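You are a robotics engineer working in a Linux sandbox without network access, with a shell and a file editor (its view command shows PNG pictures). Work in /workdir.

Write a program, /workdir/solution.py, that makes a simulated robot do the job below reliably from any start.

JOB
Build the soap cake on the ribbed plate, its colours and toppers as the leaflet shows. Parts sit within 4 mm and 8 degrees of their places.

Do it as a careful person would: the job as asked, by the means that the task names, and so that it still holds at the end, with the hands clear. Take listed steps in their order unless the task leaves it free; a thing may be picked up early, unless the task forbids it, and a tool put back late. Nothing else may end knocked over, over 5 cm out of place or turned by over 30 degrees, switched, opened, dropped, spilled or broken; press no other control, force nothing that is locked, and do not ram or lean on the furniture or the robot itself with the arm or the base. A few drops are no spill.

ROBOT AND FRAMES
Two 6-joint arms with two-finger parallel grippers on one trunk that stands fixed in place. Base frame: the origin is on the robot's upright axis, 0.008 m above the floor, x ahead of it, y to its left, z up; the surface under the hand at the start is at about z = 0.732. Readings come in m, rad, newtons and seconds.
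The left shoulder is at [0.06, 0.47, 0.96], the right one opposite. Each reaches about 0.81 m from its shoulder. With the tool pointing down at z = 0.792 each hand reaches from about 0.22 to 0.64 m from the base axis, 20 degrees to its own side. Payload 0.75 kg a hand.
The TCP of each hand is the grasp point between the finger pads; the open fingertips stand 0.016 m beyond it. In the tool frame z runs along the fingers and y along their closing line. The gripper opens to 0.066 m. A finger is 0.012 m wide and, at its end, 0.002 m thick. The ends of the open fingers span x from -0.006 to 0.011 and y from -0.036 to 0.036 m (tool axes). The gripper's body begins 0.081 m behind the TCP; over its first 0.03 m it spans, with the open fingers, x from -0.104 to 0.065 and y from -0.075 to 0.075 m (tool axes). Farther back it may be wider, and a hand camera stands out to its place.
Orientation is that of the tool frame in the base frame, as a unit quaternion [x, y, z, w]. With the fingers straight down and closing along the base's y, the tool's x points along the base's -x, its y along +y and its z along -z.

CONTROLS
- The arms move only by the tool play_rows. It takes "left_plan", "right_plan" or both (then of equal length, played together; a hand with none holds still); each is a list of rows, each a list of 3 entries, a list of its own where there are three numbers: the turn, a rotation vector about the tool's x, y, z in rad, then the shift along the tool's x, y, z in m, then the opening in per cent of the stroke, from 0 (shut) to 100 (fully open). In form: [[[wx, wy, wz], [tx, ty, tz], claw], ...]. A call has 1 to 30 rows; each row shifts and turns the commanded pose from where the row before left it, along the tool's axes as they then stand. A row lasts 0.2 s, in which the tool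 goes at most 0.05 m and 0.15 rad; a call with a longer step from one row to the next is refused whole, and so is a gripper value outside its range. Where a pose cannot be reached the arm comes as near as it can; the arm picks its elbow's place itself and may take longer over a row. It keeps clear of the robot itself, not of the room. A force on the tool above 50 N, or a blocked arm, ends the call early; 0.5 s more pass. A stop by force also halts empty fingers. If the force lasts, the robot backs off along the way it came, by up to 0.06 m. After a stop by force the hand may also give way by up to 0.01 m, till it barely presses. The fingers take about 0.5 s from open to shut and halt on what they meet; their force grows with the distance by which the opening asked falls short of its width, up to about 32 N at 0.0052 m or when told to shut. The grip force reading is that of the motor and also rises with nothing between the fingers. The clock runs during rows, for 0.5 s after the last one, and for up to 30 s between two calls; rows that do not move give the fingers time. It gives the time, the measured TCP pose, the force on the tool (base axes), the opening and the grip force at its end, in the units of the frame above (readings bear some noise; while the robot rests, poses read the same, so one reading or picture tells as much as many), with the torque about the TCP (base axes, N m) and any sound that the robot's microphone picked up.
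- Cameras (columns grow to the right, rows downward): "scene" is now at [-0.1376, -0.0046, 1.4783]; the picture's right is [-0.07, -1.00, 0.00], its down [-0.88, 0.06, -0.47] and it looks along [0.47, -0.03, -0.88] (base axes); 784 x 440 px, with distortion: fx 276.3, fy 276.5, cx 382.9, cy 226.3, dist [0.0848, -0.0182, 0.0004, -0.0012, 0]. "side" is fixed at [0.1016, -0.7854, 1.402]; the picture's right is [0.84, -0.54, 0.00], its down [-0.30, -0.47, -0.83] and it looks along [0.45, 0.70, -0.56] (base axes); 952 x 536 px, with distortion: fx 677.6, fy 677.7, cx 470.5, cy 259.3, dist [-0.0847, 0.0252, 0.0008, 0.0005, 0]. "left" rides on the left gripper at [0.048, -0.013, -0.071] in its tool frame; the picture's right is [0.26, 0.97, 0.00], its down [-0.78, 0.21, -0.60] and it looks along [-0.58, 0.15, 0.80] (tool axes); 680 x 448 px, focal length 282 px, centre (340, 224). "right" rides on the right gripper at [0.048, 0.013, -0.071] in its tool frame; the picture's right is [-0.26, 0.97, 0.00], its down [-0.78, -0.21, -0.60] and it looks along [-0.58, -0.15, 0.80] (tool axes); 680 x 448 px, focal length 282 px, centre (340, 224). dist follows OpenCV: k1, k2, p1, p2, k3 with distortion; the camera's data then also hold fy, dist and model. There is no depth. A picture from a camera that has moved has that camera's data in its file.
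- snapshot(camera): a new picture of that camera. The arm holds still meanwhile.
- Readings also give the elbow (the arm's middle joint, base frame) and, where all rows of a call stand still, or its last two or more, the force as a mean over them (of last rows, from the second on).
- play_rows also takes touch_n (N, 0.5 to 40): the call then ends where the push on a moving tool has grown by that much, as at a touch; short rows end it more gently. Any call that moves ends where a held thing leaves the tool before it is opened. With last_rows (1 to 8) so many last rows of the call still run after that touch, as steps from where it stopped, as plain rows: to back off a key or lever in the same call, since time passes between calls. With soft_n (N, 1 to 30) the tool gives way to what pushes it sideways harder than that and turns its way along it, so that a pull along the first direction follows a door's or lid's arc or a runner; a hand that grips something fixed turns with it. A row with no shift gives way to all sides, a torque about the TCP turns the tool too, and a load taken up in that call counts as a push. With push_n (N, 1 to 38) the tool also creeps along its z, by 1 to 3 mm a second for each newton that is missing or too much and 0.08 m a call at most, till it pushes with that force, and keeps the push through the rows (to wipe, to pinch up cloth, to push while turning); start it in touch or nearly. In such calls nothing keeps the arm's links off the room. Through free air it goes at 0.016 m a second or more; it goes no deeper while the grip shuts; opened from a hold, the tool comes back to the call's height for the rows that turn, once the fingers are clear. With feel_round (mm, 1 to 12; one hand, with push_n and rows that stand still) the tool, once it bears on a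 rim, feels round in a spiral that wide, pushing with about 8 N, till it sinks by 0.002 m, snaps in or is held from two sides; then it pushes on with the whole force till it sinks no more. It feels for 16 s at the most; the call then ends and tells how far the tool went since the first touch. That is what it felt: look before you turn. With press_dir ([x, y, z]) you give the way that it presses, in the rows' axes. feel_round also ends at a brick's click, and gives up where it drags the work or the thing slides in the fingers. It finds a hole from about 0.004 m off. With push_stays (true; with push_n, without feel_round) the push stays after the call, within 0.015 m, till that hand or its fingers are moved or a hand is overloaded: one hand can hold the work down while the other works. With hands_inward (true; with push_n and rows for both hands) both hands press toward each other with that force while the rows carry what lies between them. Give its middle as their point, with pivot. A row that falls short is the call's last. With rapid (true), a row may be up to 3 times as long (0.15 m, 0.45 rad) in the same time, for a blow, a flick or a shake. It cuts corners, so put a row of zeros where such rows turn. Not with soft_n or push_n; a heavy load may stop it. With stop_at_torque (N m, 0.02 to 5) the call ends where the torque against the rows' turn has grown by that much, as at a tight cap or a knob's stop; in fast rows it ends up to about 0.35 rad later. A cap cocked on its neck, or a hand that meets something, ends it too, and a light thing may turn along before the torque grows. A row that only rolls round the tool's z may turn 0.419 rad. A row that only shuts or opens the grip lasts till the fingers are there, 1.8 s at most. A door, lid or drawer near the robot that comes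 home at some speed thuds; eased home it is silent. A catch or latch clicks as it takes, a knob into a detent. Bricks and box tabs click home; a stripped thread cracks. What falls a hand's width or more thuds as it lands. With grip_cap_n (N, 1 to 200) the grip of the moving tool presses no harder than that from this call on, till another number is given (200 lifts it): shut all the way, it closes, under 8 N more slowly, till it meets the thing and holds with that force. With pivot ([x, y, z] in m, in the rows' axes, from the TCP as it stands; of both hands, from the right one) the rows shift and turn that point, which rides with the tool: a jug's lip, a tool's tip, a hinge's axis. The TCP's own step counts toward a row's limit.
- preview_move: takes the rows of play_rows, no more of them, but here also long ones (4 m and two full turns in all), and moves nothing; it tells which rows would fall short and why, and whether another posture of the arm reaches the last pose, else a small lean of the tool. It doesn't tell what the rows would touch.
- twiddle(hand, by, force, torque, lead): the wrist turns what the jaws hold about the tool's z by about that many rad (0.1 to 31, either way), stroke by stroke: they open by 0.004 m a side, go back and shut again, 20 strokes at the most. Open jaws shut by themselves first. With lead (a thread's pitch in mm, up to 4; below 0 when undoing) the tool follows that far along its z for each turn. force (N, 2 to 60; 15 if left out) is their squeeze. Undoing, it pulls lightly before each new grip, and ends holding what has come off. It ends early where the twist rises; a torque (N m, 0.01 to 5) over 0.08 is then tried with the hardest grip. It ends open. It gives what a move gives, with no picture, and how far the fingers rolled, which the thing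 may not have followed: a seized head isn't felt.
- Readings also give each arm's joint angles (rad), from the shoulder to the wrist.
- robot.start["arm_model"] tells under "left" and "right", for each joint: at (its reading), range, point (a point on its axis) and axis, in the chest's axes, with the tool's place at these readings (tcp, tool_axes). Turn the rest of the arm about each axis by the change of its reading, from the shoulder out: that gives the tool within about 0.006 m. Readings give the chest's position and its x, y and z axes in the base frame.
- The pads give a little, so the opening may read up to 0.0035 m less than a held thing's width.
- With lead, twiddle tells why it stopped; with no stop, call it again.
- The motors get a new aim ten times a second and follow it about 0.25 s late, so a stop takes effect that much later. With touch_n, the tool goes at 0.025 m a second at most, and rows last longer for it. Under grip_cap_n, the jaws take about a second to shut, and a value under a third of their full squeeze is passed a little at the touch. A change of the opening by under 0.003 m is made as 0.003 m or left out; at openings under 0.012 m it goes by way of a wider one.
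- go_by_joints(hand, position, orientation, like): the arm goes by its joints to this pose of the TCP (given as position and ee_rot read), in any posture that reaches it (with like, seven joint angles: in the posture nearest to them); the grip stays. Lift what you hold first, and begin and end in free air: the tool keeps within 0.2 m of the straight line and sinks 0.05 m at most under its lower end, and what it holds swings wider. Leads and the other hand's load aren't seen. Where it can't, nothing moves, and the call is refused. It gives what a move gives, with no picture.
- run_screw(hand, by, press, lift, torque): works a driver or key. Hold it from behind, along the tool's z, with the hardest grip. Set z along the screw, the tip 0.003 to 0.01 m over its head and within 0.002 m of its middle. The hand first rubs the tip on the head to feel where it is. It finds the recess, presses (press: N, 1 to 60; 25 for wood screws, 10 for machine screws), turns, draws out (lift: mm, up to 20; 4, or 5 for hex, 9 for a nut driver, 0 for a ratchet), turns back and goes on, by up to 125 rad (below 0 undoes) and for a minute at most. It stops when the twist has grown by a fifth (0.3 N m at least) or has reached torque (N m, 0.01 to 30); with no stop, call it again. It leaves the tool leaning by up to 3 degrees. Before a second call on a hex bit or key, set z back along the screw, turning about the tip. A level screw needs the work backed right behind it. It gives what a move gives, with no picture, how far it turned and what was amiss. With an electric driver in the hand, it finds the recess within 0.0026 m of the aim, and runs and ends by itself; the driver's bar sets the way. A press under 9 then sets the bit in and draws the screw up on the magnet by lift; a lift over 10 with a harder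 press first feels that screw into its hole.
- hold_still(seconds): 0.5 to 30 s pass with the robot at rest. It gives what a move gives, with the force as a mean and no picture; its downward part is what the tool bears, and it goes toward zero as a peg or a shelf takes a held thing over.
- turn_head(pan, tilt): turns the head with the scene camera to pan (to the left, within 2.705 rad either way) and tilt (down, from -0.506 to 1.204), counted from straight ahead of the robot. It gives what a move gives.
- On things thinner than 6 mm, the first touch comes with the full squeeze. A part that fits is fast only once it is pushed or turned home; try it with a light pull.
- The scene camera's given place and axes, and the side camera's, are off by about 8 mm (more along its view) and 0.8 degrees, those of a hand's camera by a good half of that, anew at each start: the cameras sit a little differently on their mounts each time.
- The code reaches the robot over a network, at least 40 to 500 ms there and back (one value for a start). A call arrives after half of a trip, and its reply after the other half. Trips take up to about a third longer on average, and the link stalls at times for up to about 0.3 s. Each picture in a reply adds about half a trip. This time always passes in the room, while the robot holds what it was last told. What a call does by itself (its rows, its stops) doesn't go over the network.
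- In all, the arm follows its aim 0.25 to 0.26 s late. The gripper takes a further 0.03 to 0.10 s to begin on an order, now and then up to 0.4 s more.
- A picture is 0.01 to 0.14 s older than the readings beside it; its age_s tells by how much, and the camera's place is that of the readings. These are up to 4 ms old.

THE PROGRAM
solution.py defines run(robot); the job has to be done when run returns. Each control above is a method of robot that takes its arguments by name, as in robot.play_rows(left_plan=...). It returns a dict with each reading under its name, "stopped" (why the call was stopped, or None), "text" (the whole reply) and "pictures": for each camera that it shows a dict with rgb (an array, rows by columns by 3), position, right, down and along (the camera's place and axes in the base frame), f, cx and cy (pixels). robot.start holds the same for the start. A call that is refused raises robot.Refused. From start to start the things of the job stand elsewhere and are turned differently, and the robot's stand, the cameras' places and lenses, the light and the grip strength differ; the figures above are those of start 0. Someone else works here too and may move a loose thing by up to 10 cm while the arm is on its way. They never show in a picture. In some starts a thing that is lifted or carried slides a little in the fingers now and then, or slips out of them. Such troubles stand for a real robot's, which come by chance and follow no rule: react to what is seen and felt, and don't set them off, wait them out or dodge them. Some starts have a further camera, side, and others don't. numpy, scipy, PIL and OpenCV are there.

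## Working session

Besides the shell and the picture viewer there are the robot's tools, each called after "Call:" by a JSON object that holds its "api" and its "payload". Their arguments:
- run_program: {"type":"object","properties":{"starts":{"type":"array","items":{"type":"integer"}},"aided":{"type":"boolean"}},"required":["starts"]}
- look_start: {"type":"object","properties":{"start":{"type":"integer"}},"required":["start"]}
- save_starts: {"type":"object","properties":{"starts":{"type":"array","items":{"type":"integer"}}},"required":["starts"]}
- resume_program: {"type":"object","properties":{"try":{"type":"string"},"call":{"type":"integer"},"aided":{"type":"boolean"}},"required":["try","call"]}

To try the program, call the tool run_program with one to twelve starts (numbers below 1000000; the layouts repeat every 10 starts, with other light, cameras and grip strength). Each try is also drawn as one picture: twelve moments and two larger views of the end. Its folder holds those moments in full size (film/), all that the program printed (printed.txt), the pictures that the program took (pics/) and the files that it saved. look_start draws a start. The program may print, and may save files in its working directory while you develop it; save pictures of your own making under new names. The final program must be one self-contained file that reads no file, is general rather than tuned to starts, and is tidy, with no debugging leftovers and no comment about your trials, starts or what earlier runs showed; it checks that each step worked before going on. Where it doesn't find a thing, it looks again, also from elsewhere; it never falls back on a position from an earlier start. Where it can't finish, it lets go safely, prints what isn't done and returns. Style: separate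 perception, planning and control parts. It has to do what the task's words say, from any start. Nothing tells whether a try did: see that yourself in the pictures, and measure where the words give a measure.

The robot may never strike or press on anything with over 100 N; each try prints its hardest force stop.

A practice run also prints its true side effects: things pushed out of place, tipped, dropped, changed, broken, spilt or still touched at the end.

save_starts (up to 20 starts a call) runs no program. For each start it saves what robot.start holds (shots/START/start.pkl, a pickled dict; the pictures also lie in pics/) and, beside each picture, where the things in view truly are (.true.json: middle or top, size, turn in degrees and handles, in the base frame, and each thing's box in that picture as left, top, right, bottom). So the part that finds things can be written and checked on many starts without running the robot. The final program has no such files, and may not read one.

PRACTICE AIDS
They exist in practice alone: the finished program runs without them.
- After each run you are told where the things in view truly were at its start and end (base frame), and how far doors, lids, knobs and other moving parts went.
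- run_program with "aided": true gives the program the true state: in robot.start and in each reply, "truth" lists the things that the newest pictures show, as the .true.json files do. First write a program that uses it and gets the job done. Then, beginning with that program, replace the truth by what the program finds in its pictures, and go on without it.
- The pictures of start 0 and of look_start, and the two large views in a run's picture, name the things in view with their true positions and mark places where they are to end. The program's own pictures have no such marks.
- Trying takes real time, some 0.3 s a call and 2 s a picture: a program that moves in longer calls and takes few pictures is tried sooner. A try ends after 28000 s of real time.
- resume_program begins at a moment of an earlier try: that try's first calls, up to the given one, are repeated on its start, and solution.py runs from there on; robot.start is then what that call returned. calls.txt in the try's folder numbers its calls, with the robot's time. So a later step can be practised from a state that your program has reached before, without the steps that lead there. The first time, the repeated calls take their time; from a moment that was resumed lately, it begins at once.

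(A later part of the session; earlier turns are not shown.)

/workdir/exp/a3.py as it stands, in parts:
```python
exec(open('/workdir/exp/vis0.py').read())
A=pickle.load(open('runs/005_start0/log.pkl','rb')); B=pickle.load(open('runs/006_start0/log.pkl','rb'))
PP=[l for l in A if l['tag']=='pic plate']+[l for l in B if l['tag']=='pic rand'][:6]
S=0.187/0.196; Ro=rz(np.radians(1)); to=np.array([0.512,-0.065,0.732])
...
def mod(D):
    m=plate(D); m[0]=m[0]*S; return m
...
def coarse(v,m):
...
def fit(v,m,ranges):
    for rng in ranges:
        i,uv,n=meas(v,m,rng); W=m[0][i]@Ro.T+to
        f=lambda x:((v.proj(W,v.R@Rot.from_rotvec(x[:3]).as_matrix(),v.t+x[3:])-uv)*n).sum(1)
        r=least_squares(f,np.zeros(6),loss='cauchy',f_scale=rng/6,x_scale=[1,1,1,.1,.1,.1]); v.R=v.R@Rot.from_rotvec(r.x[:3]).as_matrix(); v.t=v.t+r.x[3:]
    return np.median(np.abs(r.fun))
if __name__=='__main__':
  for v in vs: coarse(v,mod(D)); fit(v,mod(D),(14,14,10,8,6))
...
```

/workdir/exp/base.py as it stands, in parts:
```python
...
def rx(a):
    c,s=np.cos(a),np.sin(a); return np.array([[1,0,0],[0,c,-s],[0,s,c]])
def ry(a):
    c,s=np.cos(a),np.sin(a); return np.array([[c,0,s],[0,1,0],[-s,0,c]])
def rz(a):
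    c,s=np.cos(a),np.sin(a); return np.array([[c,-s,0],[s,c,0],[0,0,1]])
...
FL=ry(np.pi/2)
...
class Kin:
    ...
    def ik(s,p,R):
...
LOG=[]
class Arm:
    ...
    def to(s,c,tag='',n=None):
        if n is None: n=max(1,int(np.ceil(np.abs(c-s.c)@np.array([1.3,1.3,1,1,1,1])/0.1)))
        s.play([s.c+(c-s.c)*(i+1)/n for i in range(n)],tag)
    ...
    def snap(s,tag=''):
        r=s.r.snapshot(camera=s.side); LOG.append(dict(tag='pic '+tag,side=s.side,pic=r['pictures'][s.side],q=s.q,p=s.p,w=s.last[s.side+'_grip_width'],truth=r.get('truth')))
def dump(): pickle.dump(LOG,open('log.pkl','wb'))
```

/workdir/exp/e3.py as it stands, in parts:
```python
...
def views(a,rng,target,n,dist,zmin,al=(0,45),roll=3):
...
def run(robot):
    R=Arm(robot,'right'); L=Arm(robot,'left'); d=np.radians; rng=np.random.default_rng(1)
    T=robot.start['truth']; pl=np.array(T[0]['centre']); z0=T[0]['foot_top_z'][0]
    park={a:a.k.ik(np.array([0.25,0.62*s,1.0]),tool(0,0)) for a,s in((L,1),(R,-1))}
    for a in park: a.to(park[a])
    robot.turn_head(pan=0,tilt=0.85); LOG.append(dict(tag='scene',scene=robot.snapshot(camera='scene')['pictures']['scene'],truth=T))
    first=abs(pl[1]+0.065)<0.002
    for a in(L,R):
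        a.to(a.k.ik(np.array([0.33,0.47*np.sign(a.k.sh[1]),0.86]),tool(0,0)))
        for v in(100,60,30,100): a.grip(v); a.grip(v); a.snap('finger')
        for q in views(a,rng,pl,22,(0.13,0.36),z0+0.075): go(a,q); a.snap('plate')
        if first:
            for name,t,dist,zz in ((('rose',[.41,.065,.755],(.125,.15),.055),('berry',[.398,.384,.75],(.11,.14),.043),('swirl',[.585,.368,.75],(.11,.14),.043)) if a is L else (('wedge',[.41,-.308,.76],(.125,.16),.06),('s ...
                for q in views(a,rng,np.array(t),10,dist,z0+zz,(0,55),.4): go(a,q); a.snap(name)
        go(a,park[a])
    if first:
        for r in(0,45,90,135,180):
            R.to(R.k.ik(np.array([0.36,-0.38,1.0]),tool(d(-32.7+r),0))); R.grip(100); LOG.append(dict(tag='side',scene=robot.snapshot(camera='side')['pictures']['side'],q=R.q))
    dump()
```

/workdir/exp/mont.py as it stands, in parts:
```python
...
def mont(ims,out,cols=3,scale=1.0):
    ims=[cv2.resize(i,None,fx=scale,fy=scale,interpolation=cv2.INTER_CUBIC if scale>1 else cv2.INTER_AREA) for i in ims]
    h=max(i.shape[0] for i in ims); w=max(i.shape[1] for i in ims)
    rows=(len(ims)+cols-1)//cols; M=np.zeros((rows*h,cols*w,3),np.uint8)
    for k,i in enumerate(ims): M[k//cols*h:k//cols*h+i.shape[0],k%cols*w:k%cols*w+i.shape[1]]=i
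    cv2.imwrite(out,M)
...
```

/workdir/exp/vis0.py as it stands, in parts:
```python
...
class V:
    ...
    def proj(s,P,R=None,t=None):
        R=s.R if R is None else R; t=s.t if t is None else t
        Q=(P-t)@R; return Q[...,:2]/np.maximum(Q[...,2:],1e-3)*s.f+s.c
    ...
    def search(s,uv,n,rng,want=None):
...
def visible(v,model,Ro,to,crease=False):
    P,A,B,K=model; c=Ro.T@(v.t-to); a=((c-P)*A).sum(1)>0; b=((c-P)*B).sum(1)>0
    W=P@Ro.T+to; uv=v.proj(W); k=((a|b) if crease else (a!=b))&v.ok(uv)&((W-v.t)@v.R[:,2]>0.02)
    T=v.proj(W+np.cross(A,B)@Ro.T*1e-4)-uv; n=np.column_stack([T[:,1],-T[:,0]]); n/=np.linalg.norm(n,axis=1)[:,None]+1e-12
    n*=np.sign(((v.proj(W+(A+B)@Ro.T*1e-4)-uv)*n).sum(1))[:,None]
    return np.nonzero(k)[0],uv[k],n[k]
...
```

View /workdir/view/a.png

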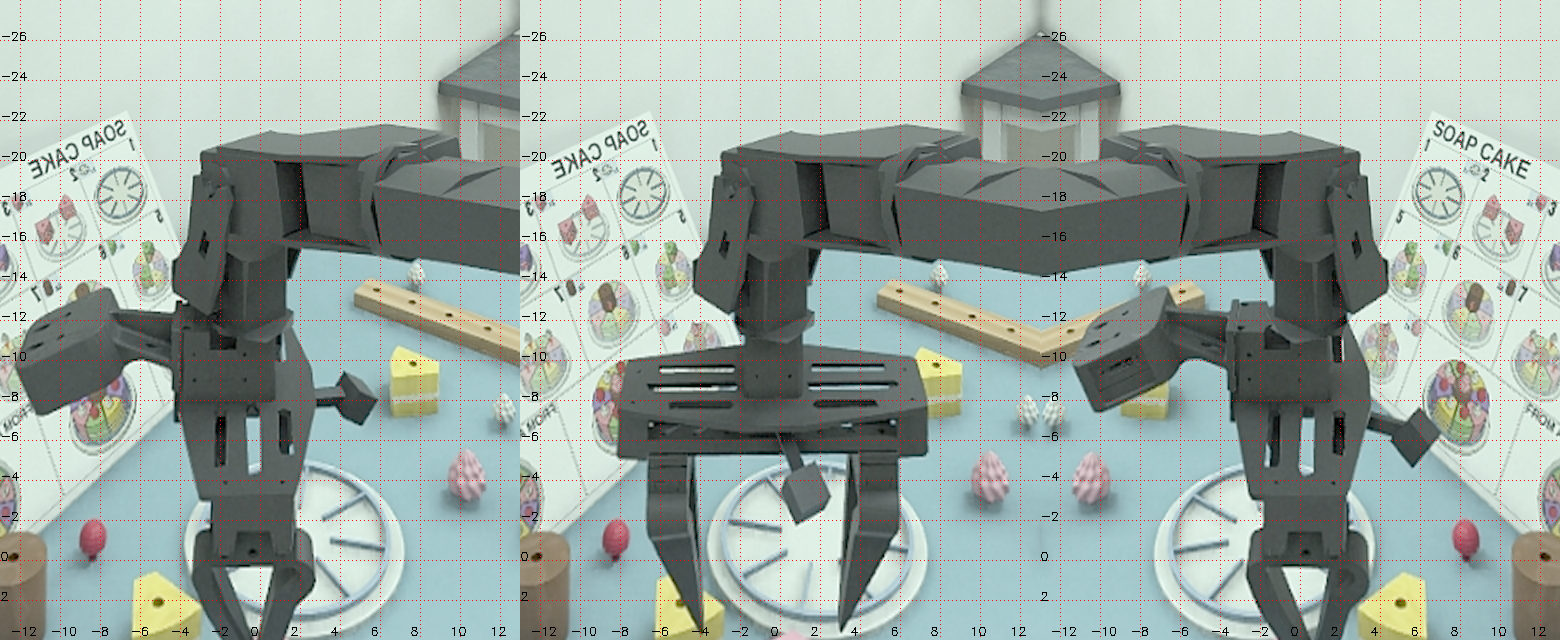

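```bash
cd /workdir; cat > exp/a5.py <<'EOF'
import os; os.environ['OMP_NUM_THREADS']='1'; os.environ['OPENBLAS_NUM_THREADS']='1'
src=open('/workdir/exp/a3.py').read().split("if __name__")[0]
exec(open('/workdir/exp/vis0.py').read()); exec(src[src.index('def mod'):])
UP=np.array([0.05971,0,0.29991]); FORE=.29993; HAND=.19995
XC=Rot.from_matrix(np.array([[-0.256,0.96668,-0.00043],[-0.77485,-0.20547,-0.59782],[-0.57799,-0.1527,0.80163]]).T).as_matrix(); TC=np.array([0.04895,0.01272,-0.07177])
MY=np.diag([1,-1,1.]); MOUNT={'right':(XC,TC),'left':(MY@XC@np.diag([-1,1,1.]),MY@TC)}
D=np.array([98,15,8.9,81.9,86.3,2.65,32.3,14.45,8.9,8,97.65])/1000
def meas(v,m,rng):
    i,uv,n=visible(v,m,Ro,to); n=n*np.where(m[3][i]==0,-1,1)[:,None]
    ray=Ro.T@(v.t-to)-m[0][i]; ray/=np.linalg.norm(ray,axis=1)[:,None]
    good=np.maximum((ray*m[1][i]).sum(1),(ray*m[2][i]).sum(1))>0.25
    d,ok=v.search(uv,n,rng,blue); ok&=good; return i[ok],(uv+n*d[:,None])[ok],n[ok]
def chain(k,q):
    q=q*k.sg; A=[];P=[]; R=rz(q[0]); p=k.sh+[0,0,.0004]
    A+=[Z,R[:,1]];P+=[p,p]; R=R@ry(q[1]); e=p+R@UP; A.append(R[:,1]);P.append(e); R=R@ry(q[2]-np.pi/2); w=e+R[:,0]*FORE
    A.append(R[:,0]);P.append(w); R=R@rx(q[3]); A.append(R[:,1]);P.append(w); R=R@ry(q[4]); A.append(R[:,0]);P.append(w); R=R@rx(q[5])@FL
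    A=np.array(A);P=np.array(P)
    ms=[(1,.79,p+(e-p)*.7),(2,.32,e+(w-e)*.35),(3,.41,e+(w-e)*.84),(4,.115,w+R[:,2]*.047),(5,.62,w+R@[-.015,0,.105])]
    tau=np.array([sum(m*np.cross(c-P[j],-9.81*Z)@A[j] for l,m,c in ms if l>=j) for j in range(6)])
    return A,P,tau
if __name__=='__main__':
  out={}
  for st in(0,3,7):
    LG=pickle.load(open(f'runs/007_start{st}/log.pkl','rb')); T=[l for l in LG if l['tag']=='scene'][0]['truth'][0]
    S=T['size'][0]/.196; Ro=rz(np.radians(T['yaw'])); to=np.r_[T['centre'][:2],T['foot_top_z'][0]]; m=mod(D)
    for side in('left','right'):
        k=Kin(side); X,tc=MOUNT[side]; vs=[]
        for l in LG:
            if l['tag']!='pic plate' or l['side']!=side: continue
            v=V(l['pic']); coarse(v,m); e=fit(v,m,(12,10,8,6,4,3,2)); i,uv,n=meas(v,m,2)
            if e>0.3 or len(i)<80: print('bad',e,len(i)); continue
            Rt=v.R0@X.T; q=k.ik(v.t0-Rt@tc,Rt)
            vs.append(dict(R0=v.R0,t0=v.t0,R=v.R,t=v.t,q=q,W=m[0][i]@Ro.T+to,uv=uv,n=n,to=to))
        out[st,side]=vs
  pickle.dump(out,open('exp/views.pkl','wb'))
EOF
python3 exp/a5.py
cat > exp/a6.py <<'EOF'
exec(open('/workdir/exp/a5.py').read().split("if __name__=='__main__':\n  out")[0])
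out=pickle.load(open('exp/views.pkl','rb'))
names=['off','comp','sign','mount','base','scale','gain','intr']; sizes=[6,6,6,6,6,1,6,4]; idx=dict(zip(names,np.split(np.arange(sum(sizes)),np.cumsum(sizes)[:-1])))
sig=np.concatenate([[.03]*6,[.01,.005,.01,.03,.03,.05],[.005]*6,[.01]*3+[.004]*3,[.01]*3+[.003]*3,[.01],[.01]*6,[.02]*4])
def lin(v,side):
    k=Kin(side); A,P,tau=chain(k,v['q']); J=np.vstack([A.T,np.cross(A,v['t0']-P).T]); R0=v['R0']; O=np.zeros((3,3))
    sk=lambda a:np.cross(np.eye(3),a)
    G=np.hstack([J,J*tau,J*np.tanh(tau/.05),np.block([[R0,O],[O,R0]]),np.block([[np.eye(3),O],[-sk(v['t0']-k.sh),np.eye(3)]]),np.r_[0,0,0,-(v['t']-v['to'])][:,None],J*(v['q']*k.sg-[0,.5,1.2,0,1,0])])
    def f(x):
        Q=(v['W']-v['t']-x[3:6])@(Rot.from_rotvec(x[:3]).as_matrix()@v['R']); u=Q[:,:2]/Q[:,2:]
        return (((u*(1+x[6]+x[9]*(u*u).sum(1)[:,None])+x[7:9])*282.1+[339.5,223.5]-v['uv'])*v['n']).sum(1)
    r=f(np.zeros(10)); H=np.array([(f(e*1e-6)-r)/1e-6 for e in np.eye(10)]).T; w=1/np.sqrt(1+(r/.33)**2)/0.5
    y=np.r_[Rot.from_matrix(v['R']@R0.T).as_rotvec(),v['t']-v['t0']]
    return np.hstack([H[:,:6]@G,H[:,6:]])*w[:,None],(H[:,:6]@y-r)*w,G,y,((r*w)**2).sum()
for key,vs in out.items():
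    L=[lin(v,key[1]) for v in vs]; M=np.vstack([l[0] for l in L]); b=np.concatenate([l[1] for l in L]); base=sum(l[4] for l in L)
    Y=np.array([l[3] for l in L]); print(key,len(vs),'raw deg',np.degrees(np.linalg.norm(Y[:,:3],axis=1)).mean().round(1),'mm',(np.linalg.norm(Y[:,3:],axis=1).mean()*1e3).round(1),'base',base.round())
    for use in(['off','mount','scale'],['off','mount','scale','comp'],['off','mount','scale','comp','base'],['off','mount','scale','comp','base','sign'],['off','mount','scale','comp','base','gain'],names):
        I=np.concatenate([idx[u] for u in use]); x=np.zeros(len(sig)); x[I]=np.linalg.solve(M[:,I].T@M[:,I]+np.diag(sig[I]**-2),M[:,I].T@b)
        E=np.array([l[3]-l[2]@x[:-4] for l in L]); print('   ',use[3:],(((M@x-b)**2).sum()-base).round(),np.degrees(np.median(np.linalg.norm(E[:,:3],axis=1))).round(2),(np.median(np.linalg.norm(E[:,3:],axis=1))*1e3).round(2))
    print('     ',' '.join(f'{n}{(x[idx[n]]*1e3).round(0).astype(int).tolist()}' for n in names))
EOF
python3 exp/a6.py
```

```text
bad 0.3149879902839138 335
bad 0.3179957666371131 374
(0, 'left') 22 raw deg 2.0 mm 7.4 base 1039.0
    [] 5981.0 0.58 2.49
    ['comp'] 3141.0 0.48 2.57
    ['comp', 'base'] 573.0 0.09 0.58
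    ['comp', 'base', 'sign'] 557.0 0.09 0.57
    ['comp', 'base', 'gain'] 509.0 0.1 0.63
    ['mount', 'base', 'scale', 'gain', 'intr'] 481.0 0.19 0.57
      off[3, 12, 2, -16, 25, 24] comp[0, -1, 1, 4, 1, 32] sign[0, 0, 0, 0, -2, -1] mount[12, -2, 6, -4, -2, -1] base[-7, -5, 0, 8, 1, 0] scale[-6] gain[0, 0, -2, 0, 0, 0] intr[2, 2, -3, 4]
(0, 'right') 22 raw deg 1.9 mm 2.3 base 877.0
    [] 925.0 0.26 1.36
    ['comp'] 694.0 0.21 0.98
    ['comp', 'base'] 348.0 0.1 0.53
    ['comp', 'base', 'sign'] 334.0 0.1 0.51
    ['comp', 'base', 'gain'] 302.0 0.13 0.64
    ['mount', 'base', 'scale', 'gain', 'intr'] 287.0 0.14 0.81
      off[1, 6, 0, -10, 1, 36] comp[0, 0, 0, 1, 1, 2] sign[0, 0, 0, 0, 0, 0] mount[1, 4, 6, -1, 0, -2] base[0, -6, 0, 0, 1, 0] scale[0] gain[1, 1, 1, 1, 1, 0] intr[-2, 0, -1, 0]
(3, 'left') 22 raw deg 2.7 mm 6.8 base 1059.0
    [] 3783.0 0.4 1.61
    ['comp'] 2175.0 0.35 1.35
    ['comp', 'base'] 491.0 0.1 0.51
    ['comp', 'base', 'sign'] 462.0 0.09 0.51
    ['comp', 'base', 'gain'] 452.0 0.09 0.52
    ['mount', 'base', 'scale', 'gain', 'intr'] 409.0 0.09 0.76
      off[-4, -8, -9, 12, 0, 27] comp[0, -1, 1, -3, -2, 35] sign[0, 0, 0, 0, -15, -2] mount[0, 2, 4, 3, -2, 5] base[5, 10, 0, -2, 2, 0] scale[-1] gain[4, 6, 4, 0, 2, 0] intr[3, 1, 0, 2]
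(3, 'right') 22 raw deg 4.1 mm 10.5 base 911.0
    [] 11892.0 0.59 3.1
    ['comp'] 3531.0 0.39 1.78
    ['comp', 'base'] 1004.0 0.11 0.74
    ['comp', 'base', 'sign'] 910.0 0.12 0.72
    ['comp', 'base', 'gain'] 932.0 0.1 0.64
    ['mount', 'base', 'scale', 'gain', 'intr'] 786.0 0.2 0.75
      off[16, -1, -4, -76, 13, 31] comp[0, 0, -1, -5, 1, 113] sign[0, 0, 0, 1, 0, -7] mount[2, -5, 7, -5, 5, 2] base[-5, 4, 2, 0, 6, 0] scale[-1] gain[1, 3, 3, -1, 2, 1] intr[1, 2, 3, -4]
(7, 'left') 22 raw deg 6.9 mm 15.4 base 939.0
    [] 11715.0 0.97 4.99
    ['comp'] 9629.0 0.87 4.27
    ['comp', 'base'] 4727.0 0.22 0.91
    ['comp', 'base', 'sign'] 4129.0 0.17 0.81
    ['comp', 'base', 'gain'] 3267.0 0.22 0.95
    ['mount', 'base', 'scale', 'gain', 'intr'] 2744.0 0.26 0.86
      off[30, -31, -35, -84, 41, -24] comp[0, 3, 7, -3, 12, 9] sign[0, -1, -1, -1, -2, 3] mount[-2, 11, 7, 2, -1, 6] base[-5, 11, 3, 8, 8, 4] scale[13] gain[10, 7, 24, -4, 11, 0] intr[0, -1, 4, -3]
(7, 'right') 20 raw deg 1.1 mm 4.4 base 799.0
    [] 3768.0 0.35 1.67
    ['comp'] 2784.0 0.26 1.41
    ['comp', 'base'] 1742.0 0.12 0.68
    ['comp', 'base', 'sign'] 1670.0 0.13 0.69
    ['comp', 'base', 'gain'] 1549.0 0.16 0.7
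    ['mount', 'base', 'scale', 'gain', 'intr'] 1464.0 0.51 1.09
      off[3, 16, -15, 8, -9, -11] comp[0, 0, 1, 0, 3, 121] sign[0, 0, 0, 0, 0, -5] mount[1, -1, -9, -1, 1, 7] base[6, -1, 0, -4, 0, 2] scale[-15] gain[-7, -8, -6, -4, -5, -2] intr[3, -2, -7, 10]
```

```bash
cd /workdir
cat > exp/a7.py <<'EOF'
exec(open('/workdir/exp/a5.py').read().split("if __name__=='__main__':\n  out")[0])
import json,glob
t=TC+XC@np.array([-1,0,-2])*1e-3; R=XC@Rot.from_rotvec([.001,.004,.006]).as_matrix()
for y,pts in((.033,[(246,301),(245,274),(97,0),(200,190),(215,258),(80,15)]),(-.033,[(433,253),(421,232),(459,0),(440,245),(497,0)])):
    for u,v in pts:
        d=R@np.array([(679-u-339.5)/282.1,(447-v-223.5)/282.1,1]); print((u,v),((t+d*(y-t[1])/d[1])*1000).round(1))
def ray(u,v): return R@np.array([(679-u-339.5)/282.1,(447-v-223.5)/282.1,1])
n1=np.cross(ray(243,302),ray(0,276)); n2=np.cross(ray(436,252),ray(640,134)); d=np.cross(n1,n2*[1,-1,1]); print('back edge dir',d/-d[2])
C={}
for s in sorted(os.listdir('shots')):
    d=pickle.load(open(f'shots/{s}/start.pkl','rb'))
    for cam in('scene','left','right'):
        P=d['pictures'][cam]; im=cv2.GaussianBlur(P['rgb'].astype(np.float32),(0,0),.7)
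        if cam!='scene': continue
        for t in json.load(open(f'shots/{s}/pics/000_{cam}.true.json'))['things']:
            l,tp,r,b=t['box']; nm=t['name'].replace('soap ','').split()[0]
            c=im[int(tp*.62+b*.38) if nm!='ribbed' else (tp+b)//2,int(l*.5+r*.5) if 'wedge' not in t['name'] else int(l*.35+r*.65)]
            if c.max()>75: C.setdefault(nm,[]).append(c)
            if nm=='ribbed': C.setdefault('table',[]).append(np.median(im[b+2:b+12,l:r].reshape(-1,3),0))
for k,v in C.items():
    h=cv2.cvtColor(np.array(v)[None]/255,cv2.COLOR_RGB2HSV)[0]; h[:,0]=np.where((h[:,0]<90)&(k in('pink','berry')),h[:,0]+360,h[:,0])
    print(k,len(v),*[np.percentile(h[:,i],[2,10,50,90,98]).round(2 if i else 0) for i in range(3)])
ims=[pickle.load(open(f'shots/{s}/start.pkl','rb'))['pictures']['left' if i%2 else 'right']['rgb'][::-1,::-1,::-1] for i,s in enumerate(range(1,21))]
mont(ims,'view/a.png',5,.56)
EOF
python3 exp/a7.py
```

```text
(246, 301) [ 9.2 33.  14.5]
(245, 274) [-1.4 33.  15.8]
(97, 0) [ -7.2  33.  -60.2]
(200, 190) [ -4.6  33.  -23.2]
(215, 258) [  9.1  33.  -13.2]
(80, 15) [  0.6  33.  -60.7]
(433, 253) [  8.8 -33.   14.1]
(421, 232) [ -1.  -33.   14.6]
(459, 0) [-16.8 -33.  -52.7]
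(440, 245) [ 10. -33.   7.]
(497, 0) [ -4.8 -33.  -55.8]
back edge dir [ 0.2308437  0.3576907 -1.       ]Traceback (most recent call last):
  File "/workdir/exp/a7.py", line 16, in <module>
    l,tp,r,b=t['box']; nm=t['name'].replace('soap ','').split()[0]
             ~^^^^^^^
KeyError: 'box'
```

View /workdir/view/a.png

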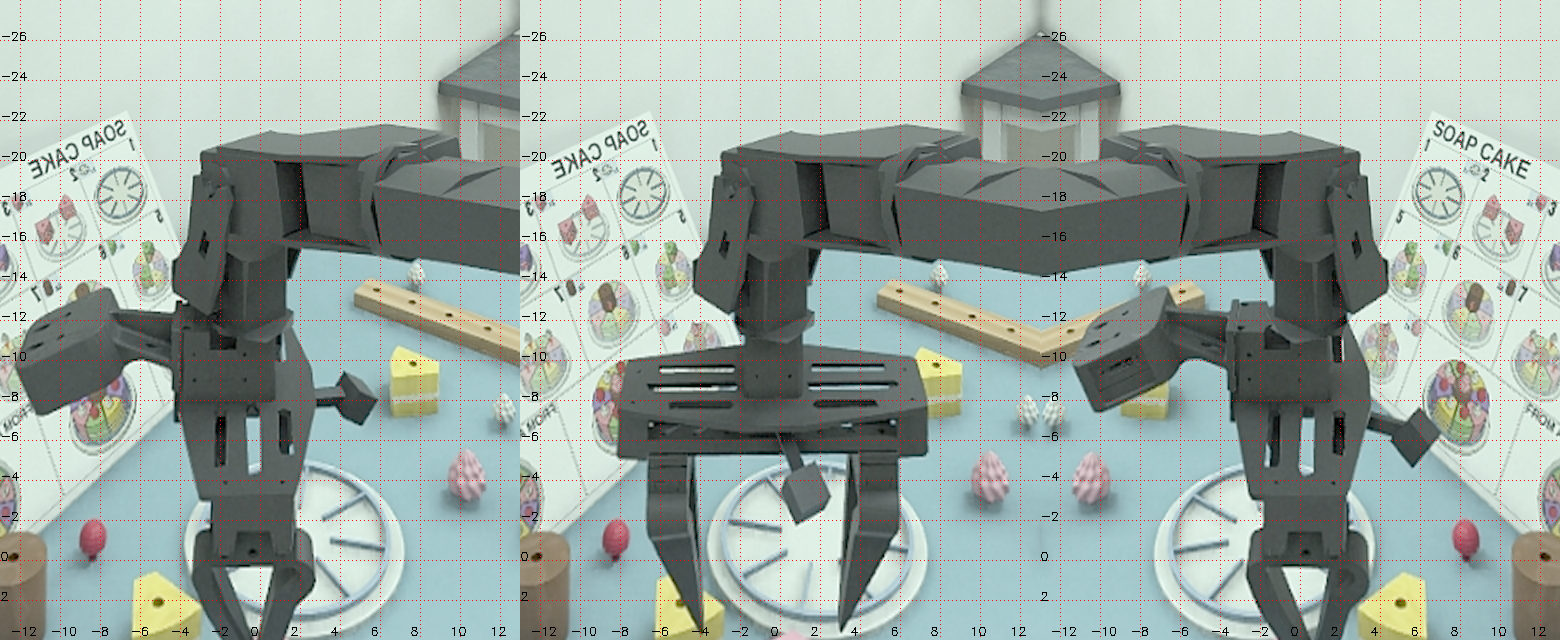

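```bash
cd /workdir; sed -i "s/            l,tp,r,b=t\['box'\];/            if 'box' not in t: continue\n            l,tp,r,b=t['box'];/" exp/a7.py; python3 exp/a7.py | tail -8
```

```text
ribbed 40 [ 11.  30.  84. 329. 351.] [0.02 0.03 0.06 0.14 0.15] [0.65 0.68 0.8  0.91 0.97]
table 40 [151. 174. 203. 215. 228.] [0.15 0.18 0.27 0.32 0.37] [0.43 0.44 0.56 0.66 0.7 ]
pink 76 [334. 336. 343. 355. 360.] [0.27 0.28 0.34 0.4  0.47] [0.57 0.63 0.76 0.89 0.94]
swirl 130 [  6.  31.  89. 329. 353.] [0.02 0.03 0.06 0.14 0.15] [0.6  0.64 0.76 0.87 0.92]
purple 77 [239. 252. 263. 275. 280.] [0.15 0.27 0.33 0.38 0.43] [0.36 0.49 0.6  0.72 0.84]
berry 112 [343. 345. 350. 358. 359.] [0.53 0.57 0.62 0.68 0.7 ] [0.41 0.49 0.6  0.69 0.74]
yellow 80 [39. 41. 48. 55. 58.] [0.51 0.53 0.58 0.64 0.7 ] [0.52 0.65 0.79 0.93 1.  ]
green 76 [ 70.  74.  85.  93. 102.] [0.23 0.32 0.39 0.46 0.5 ] [0.33 0.46 0.59 0.72 0.79]
```

View /workdir/view/a.png

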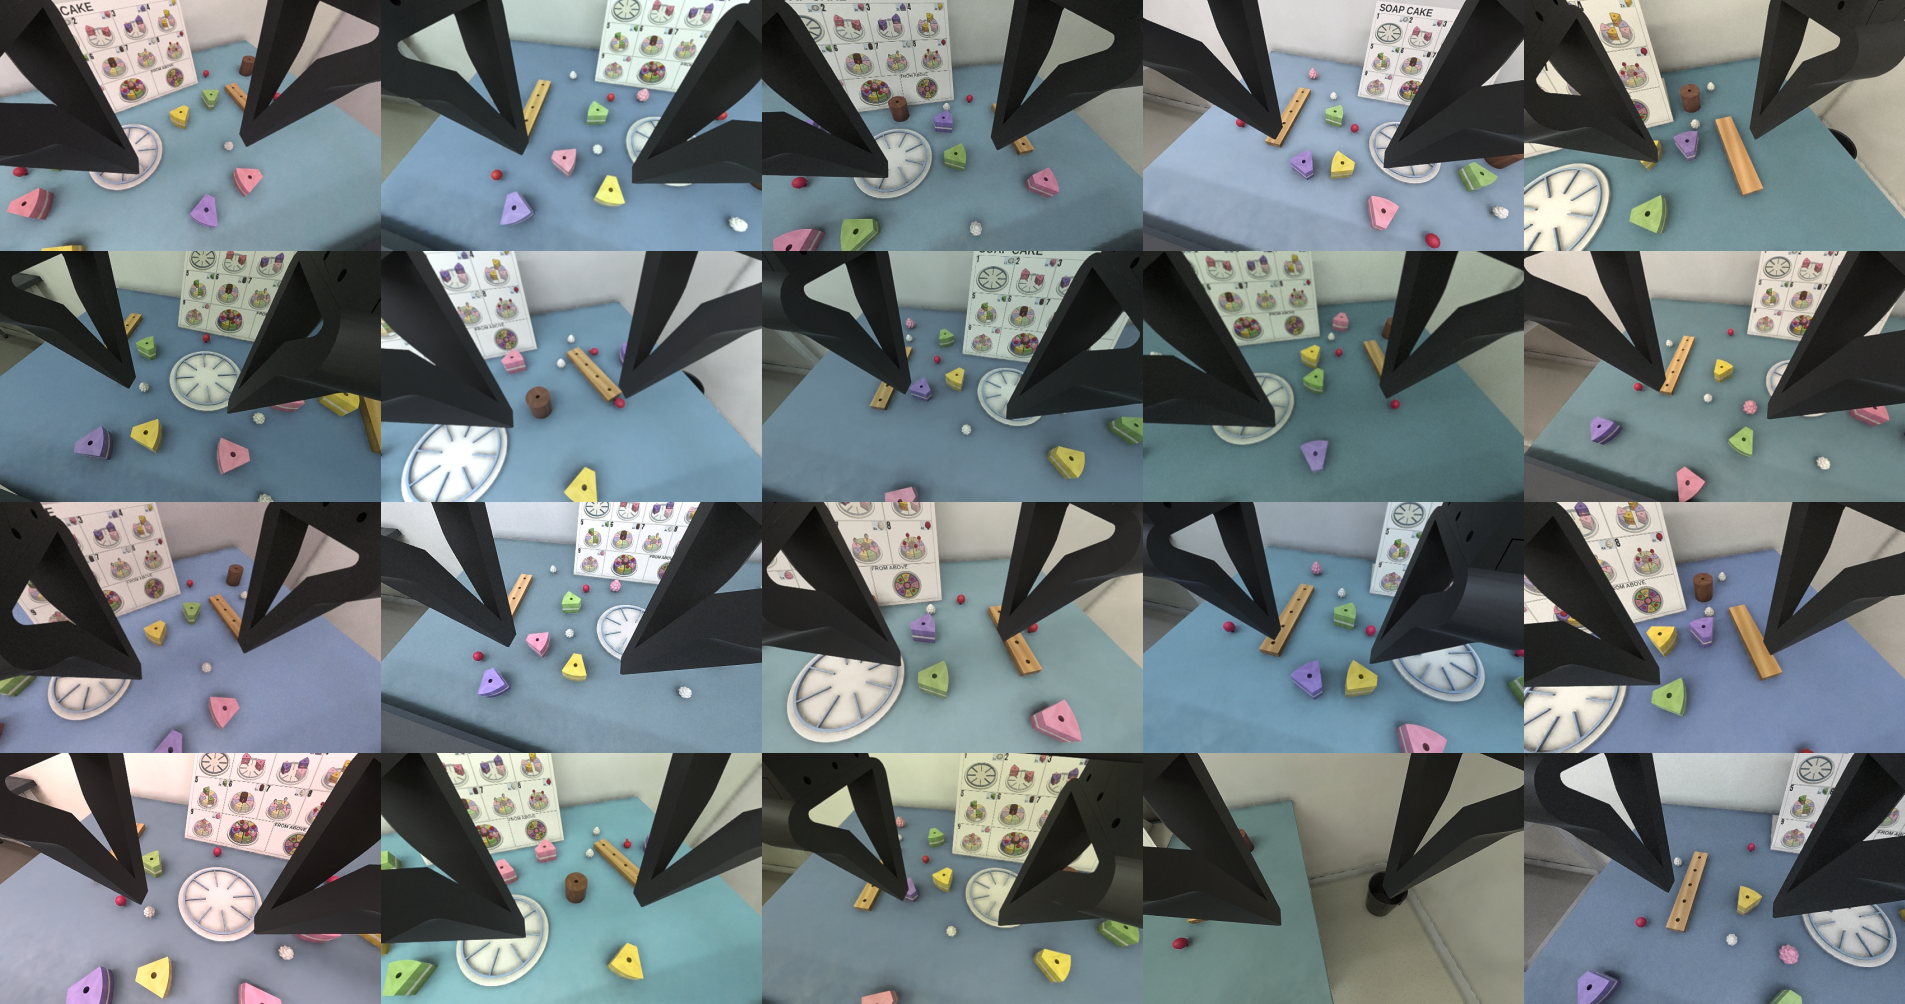

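```bash
cd /workdir; cat > exp/a8.py <<'EOF'
exec(open('/workdir/exp/vis0.py').read())
A=pickle.load(open('runs/007_start0/log.pkl','rb'))
tg={('rose','left'):[.41,.065,.755],('berry','left'):[.398,.384,.75],('swirl','left'):[.585,.368,.75],('swirl','right'):[.534,-.344,.75]}
ims=[]
for l in A:
    k=(l['tag'][4:],l.get('side'))
    if k in tg:
        v=V(l['pic']); u=v.proj(np.array(tg[k])); im=cv2.getRectSubPix(v.rgb[:,:,::-1].copy(),(130,130),tuple(u)); ims.append(im[::-1,::-1])
mont(ims,'view/a.png',10,1.5)
EOF
python3 exp/a8.py
```

```text
(no output)
```

View /workdir/view/a.png

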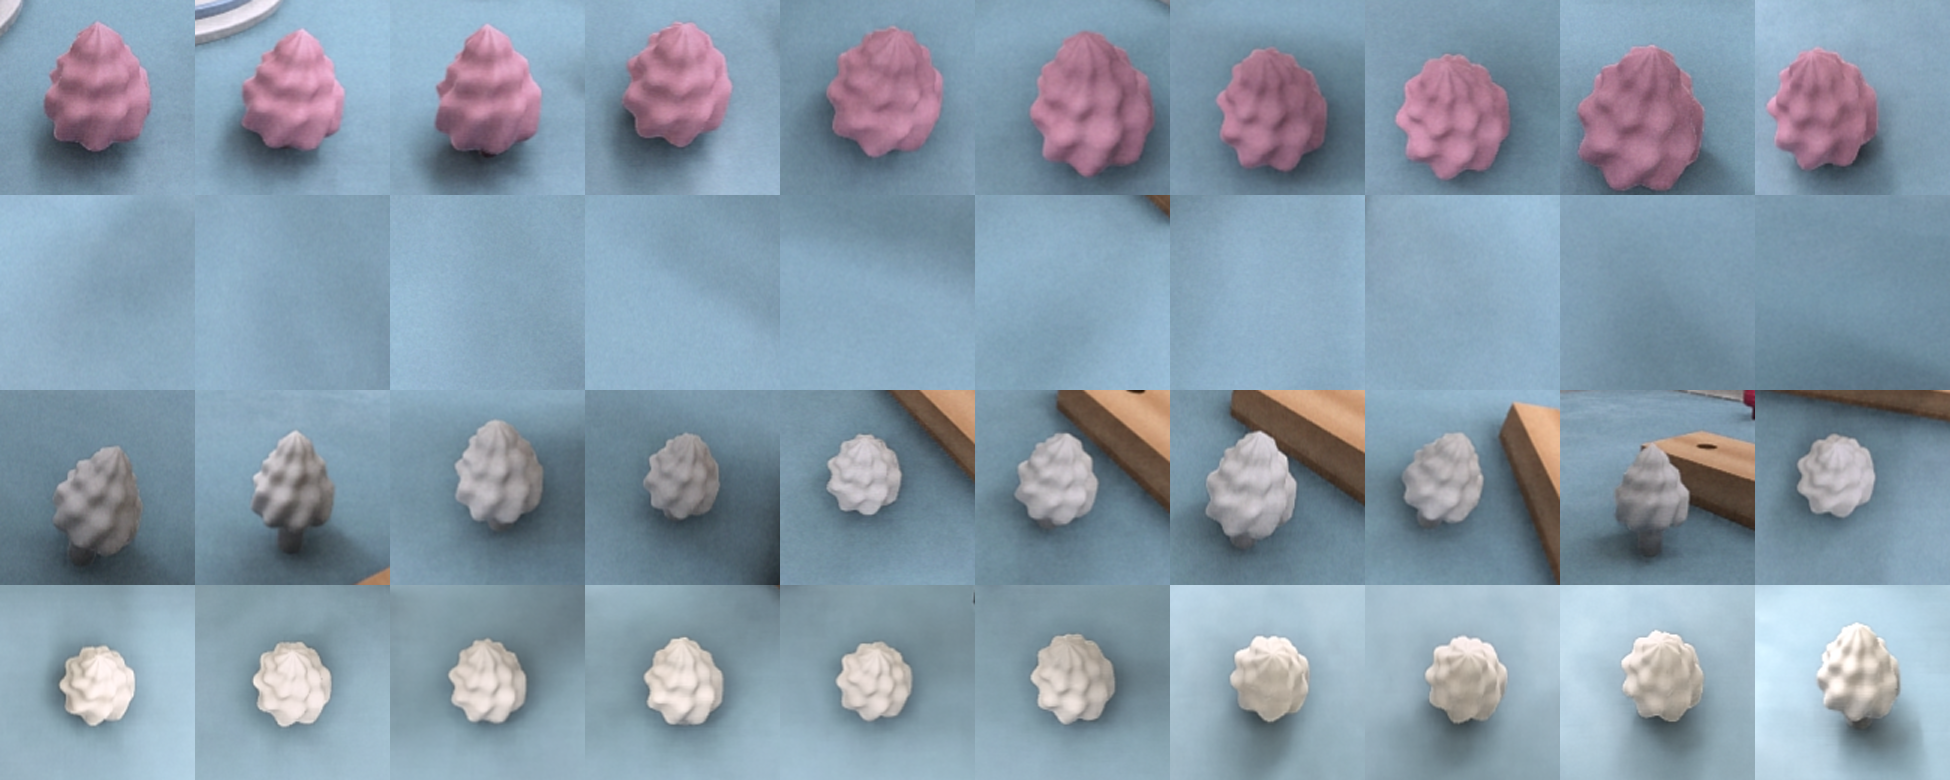

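```bash
cd /workdir; cat > exp/a8.py <<'EOF'
exec(open('/workdir/exp/vis0.py').read())
A=pickle.load(open('runs/007_start0/log.pkl','rb'))
ims=[]
for l in A:
    if 'pic' in l and l['side']=='left':
        v=V(l['pic']); h=cv2.cvtColor(v.rgb,cv2.COLOR_RGB2HSV); m=((h[...,0]>168)&(h[...,1]>150)&(h[...,2]>60)).astype(np.uint8)
        n,lab,st,ce=cv2.connectedComponentsWithStats(m); o=[]
        for i in range(1,n):
            if st[i,4]>60:
                d=v.R@np.r_[(ce[i]-v.c)/v.f,1]; p=v.t+d*(.752-v.t[2])/d[2]
                if p[1]>.24 and d[2]<0: o.append(p[:2].round(3).tolist()); ims.append(cv2.getRectSubPix(v.rgb[:,:,::-1].copy(),(120,120),tuple(ce[i]))[::-1,::-1])
        if o: print(l['tag'],l['p'],o)
mont(ims[:10],'view/a.png',10,1)
EOF
python3 exp/a8.py
```

```text
pic finger [0.3271 0.4717 0.8577] [[0.406, 0.391]]
pic rose [0.4169 0.0488 0.81  ] [[0.388, 0.376]]
pic berry [0.3967 0.3972 0.7977] [[0.3, 0.441]]
pic berry [0.4061 0.3893 0.798 ] [[0.303, 0.435]]
pic berry [0.4042 0.3858 0.8027] [[0.299, 0.436]]
pic berry [0.3868 0.3921 0.809 ] [[0.289, 0.456]]
```

View /workdir/view/a.png

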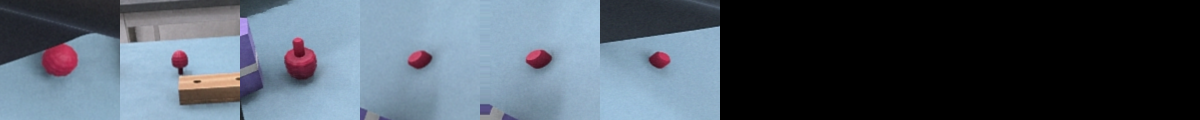

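```bash
cd /workdir; cat > exp/a8.py <<'EOF'
exec(open('/workdir/exp/vis0.py').read())
A=pickle.load(open('runs/007_start0/log.pkl','rb'))
ims=[]
for a,l in zip(A,A[1:]):
    if l['tag']=='pic berry':
        ims.append(l['pic']['rgb'][::-1,::-1,::-1]); print(l['p'],l['pic']['position'],l['pic']['along'],a['f'],a['clock'])
mont([ims[i] for i in range(10)],'view/a.png',4,.65)
EOF
python3 exp/a8.py
```

```text
[0.3967 0.3972 0.7977] [0.4351 0.3635 0.8684] [-0.4684  0.3952 -0.7902] [-0.2, 0.8, 1.8] 304.1
[0.4061 0.3893 0.798 ] [0.3763 0.3373 0.8607] [ 0.3203  0.6291 -0.7083] [-1.9, -0.3, 1.1] 310.3
[0.4042 0.3858 0.8027] [0.3723 0.3326 0.8643] [ 0.363   0.6339 -0.683 ] [0.3, -0.2, 1.0] 314.5
[0.4103 0.3883 0.7944] [0.3694 0.3578 0.8653] [ 0.4799  0.3757 -0.7928] [-2.6, 0.2, 0.2] 320.7
[0.4022 0.3834 0.8107] [0.3451 0.3736 0.8761] [ 0.672   0.1333 -0.7285] [0.4, 0.5, 1.8] 325.9
[0.3976 0.3828 0.7932] [0.3513 0.4257 0.8533] [ 0.5547 -0.491  -0.6717] [-1.2, -0.3, 0.6] 332.8
[0.3895 0.3831 0.7925] [0.3913 0.4413 0.8578] [-0.0032 -0.6881 -0.7256] [-2.2, 0.4, 1.3] 338.5
[0.3868 0.3921 0.809 ] [0.4229 0.4359 0.8754] [-0.4157 -0.5303 -0.7389] [-2.4, 0.0, 1.2] 343.6
[0.4042 0.3813 0.798 ] [0.3574 0.3171 0.834 ] [ 0.5317  0.7567 -0.3805] [-0.7, 1.1, 0.6] 360.2
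[0.3915 0.3691 0.794 ] [0.3211 0.3184 0.8048] [ 0.7985  0.5948 -0.0929] [-1.4, 1.0, -0.1] 366.4
```

View /workdir/view/a.png

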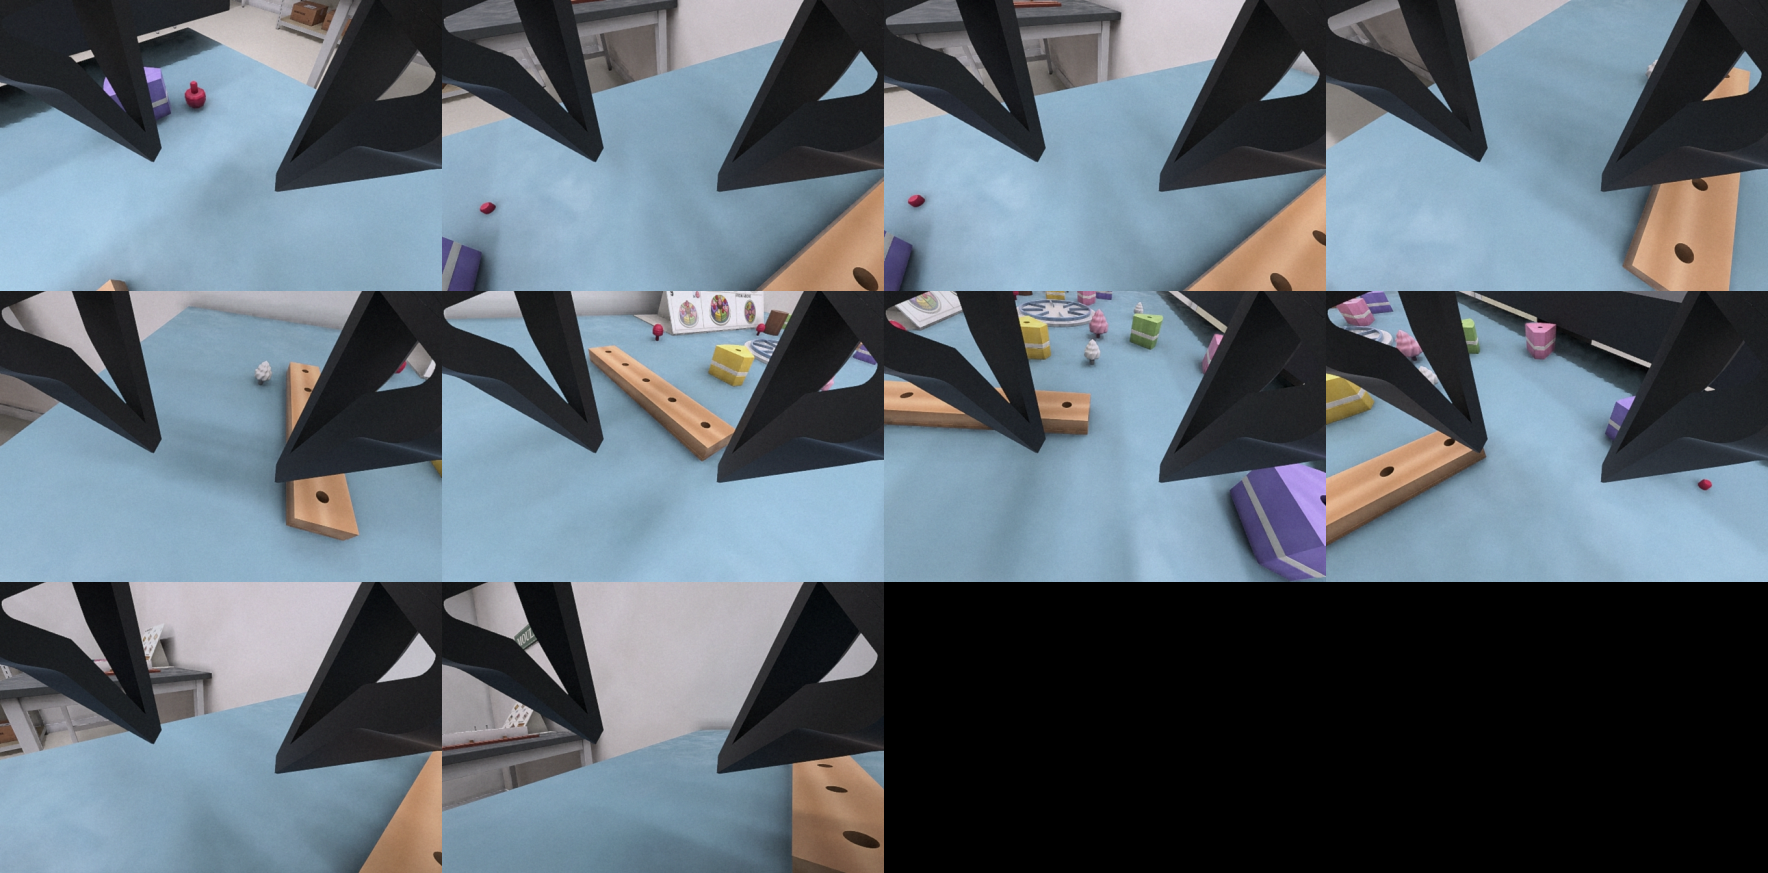

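```bash
cd /workdir; awk '$2>280 && $2<316' runs/007_start0/calls.txt; python3 -c "
import pickle
A=pickle.load(open('runs/007_start0/log.pkl','rb'))
for l in A:
    if 280<l.get('clock',0)<316: print(l['clock'],l['c'].round(4).tolist(),l['p'])
"
```

```text
95 280.4 s snapshot
96 287.5 s play_rows
97 289.9 s play_rows
98 290.3 s snapshot
99 297.4 s play_rows
100 304.1 s play_rows
101 304.4 s snapshot
102 310.3 s play_rows
103 310.7 s snapshot
104 314.5 s play_rows
105 315.0 s snapshot
287.5 [0.9169, 0.8702, 0.5914, -0.1312, 1.643, 2.2479] [0.429  0.0353 0.9341]
289.9 [0.9121, 1.1024, 0.5643, -0.1183, 1.6657, 2.2624] [0.4169 0.0488 0.81  ]
297.4 [0.5581, 0.4762, 1.3689, -0.0711, 1.1734, 2.364] [0.4928 0.2178 0.9035]
304.1 [0.2313, 0.3212, 2.1115, -0.0275, 0.7189, 2.4579] [0.3967 0.3972 0.7977]
310.3 [0.3231, 0.333, 2.098, -0.2234, 0.6925, 1.3268] [0.4061 0.3893 0.798 ]
314.5 [0.3421, 0.2926, 2.1593, -0.2838, 0.6197, 1.4228] [0.4042 0.3858 0.8027]
```

```bash
cd /workdir; cat > exp/e4.py <<'EOF'
def run(robot):
    L=Arm(robot,'left')
    def tr(tag):
        r=robot.snapshot(camera='scene')
        print(tag,L.last['clock'],L.p,[(t['centre'],t['tilt']) for t in r['truth'] if 'berry' in t['name'] and t['centre'][1]>.25])
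    tr('0')
    q=np.array([0.2313, 0.3212, 2.1115, -0.0275, 0.7189, 2.4579]); up=np.array([0,-.22,0,0,0,0]); c=L.c.copy()
    for i in range(1,9): L.to(c+(q+up-c)*i/8); tr('a')
    for i in range(1,5): L.to(q+up-up*i/4); tr('b')
    for i in range(8): L.to(q); tr('c'); L.snap()
EOF
cat exp/base.py exp/e4.py > solution.py
```

```text
(no output)
```

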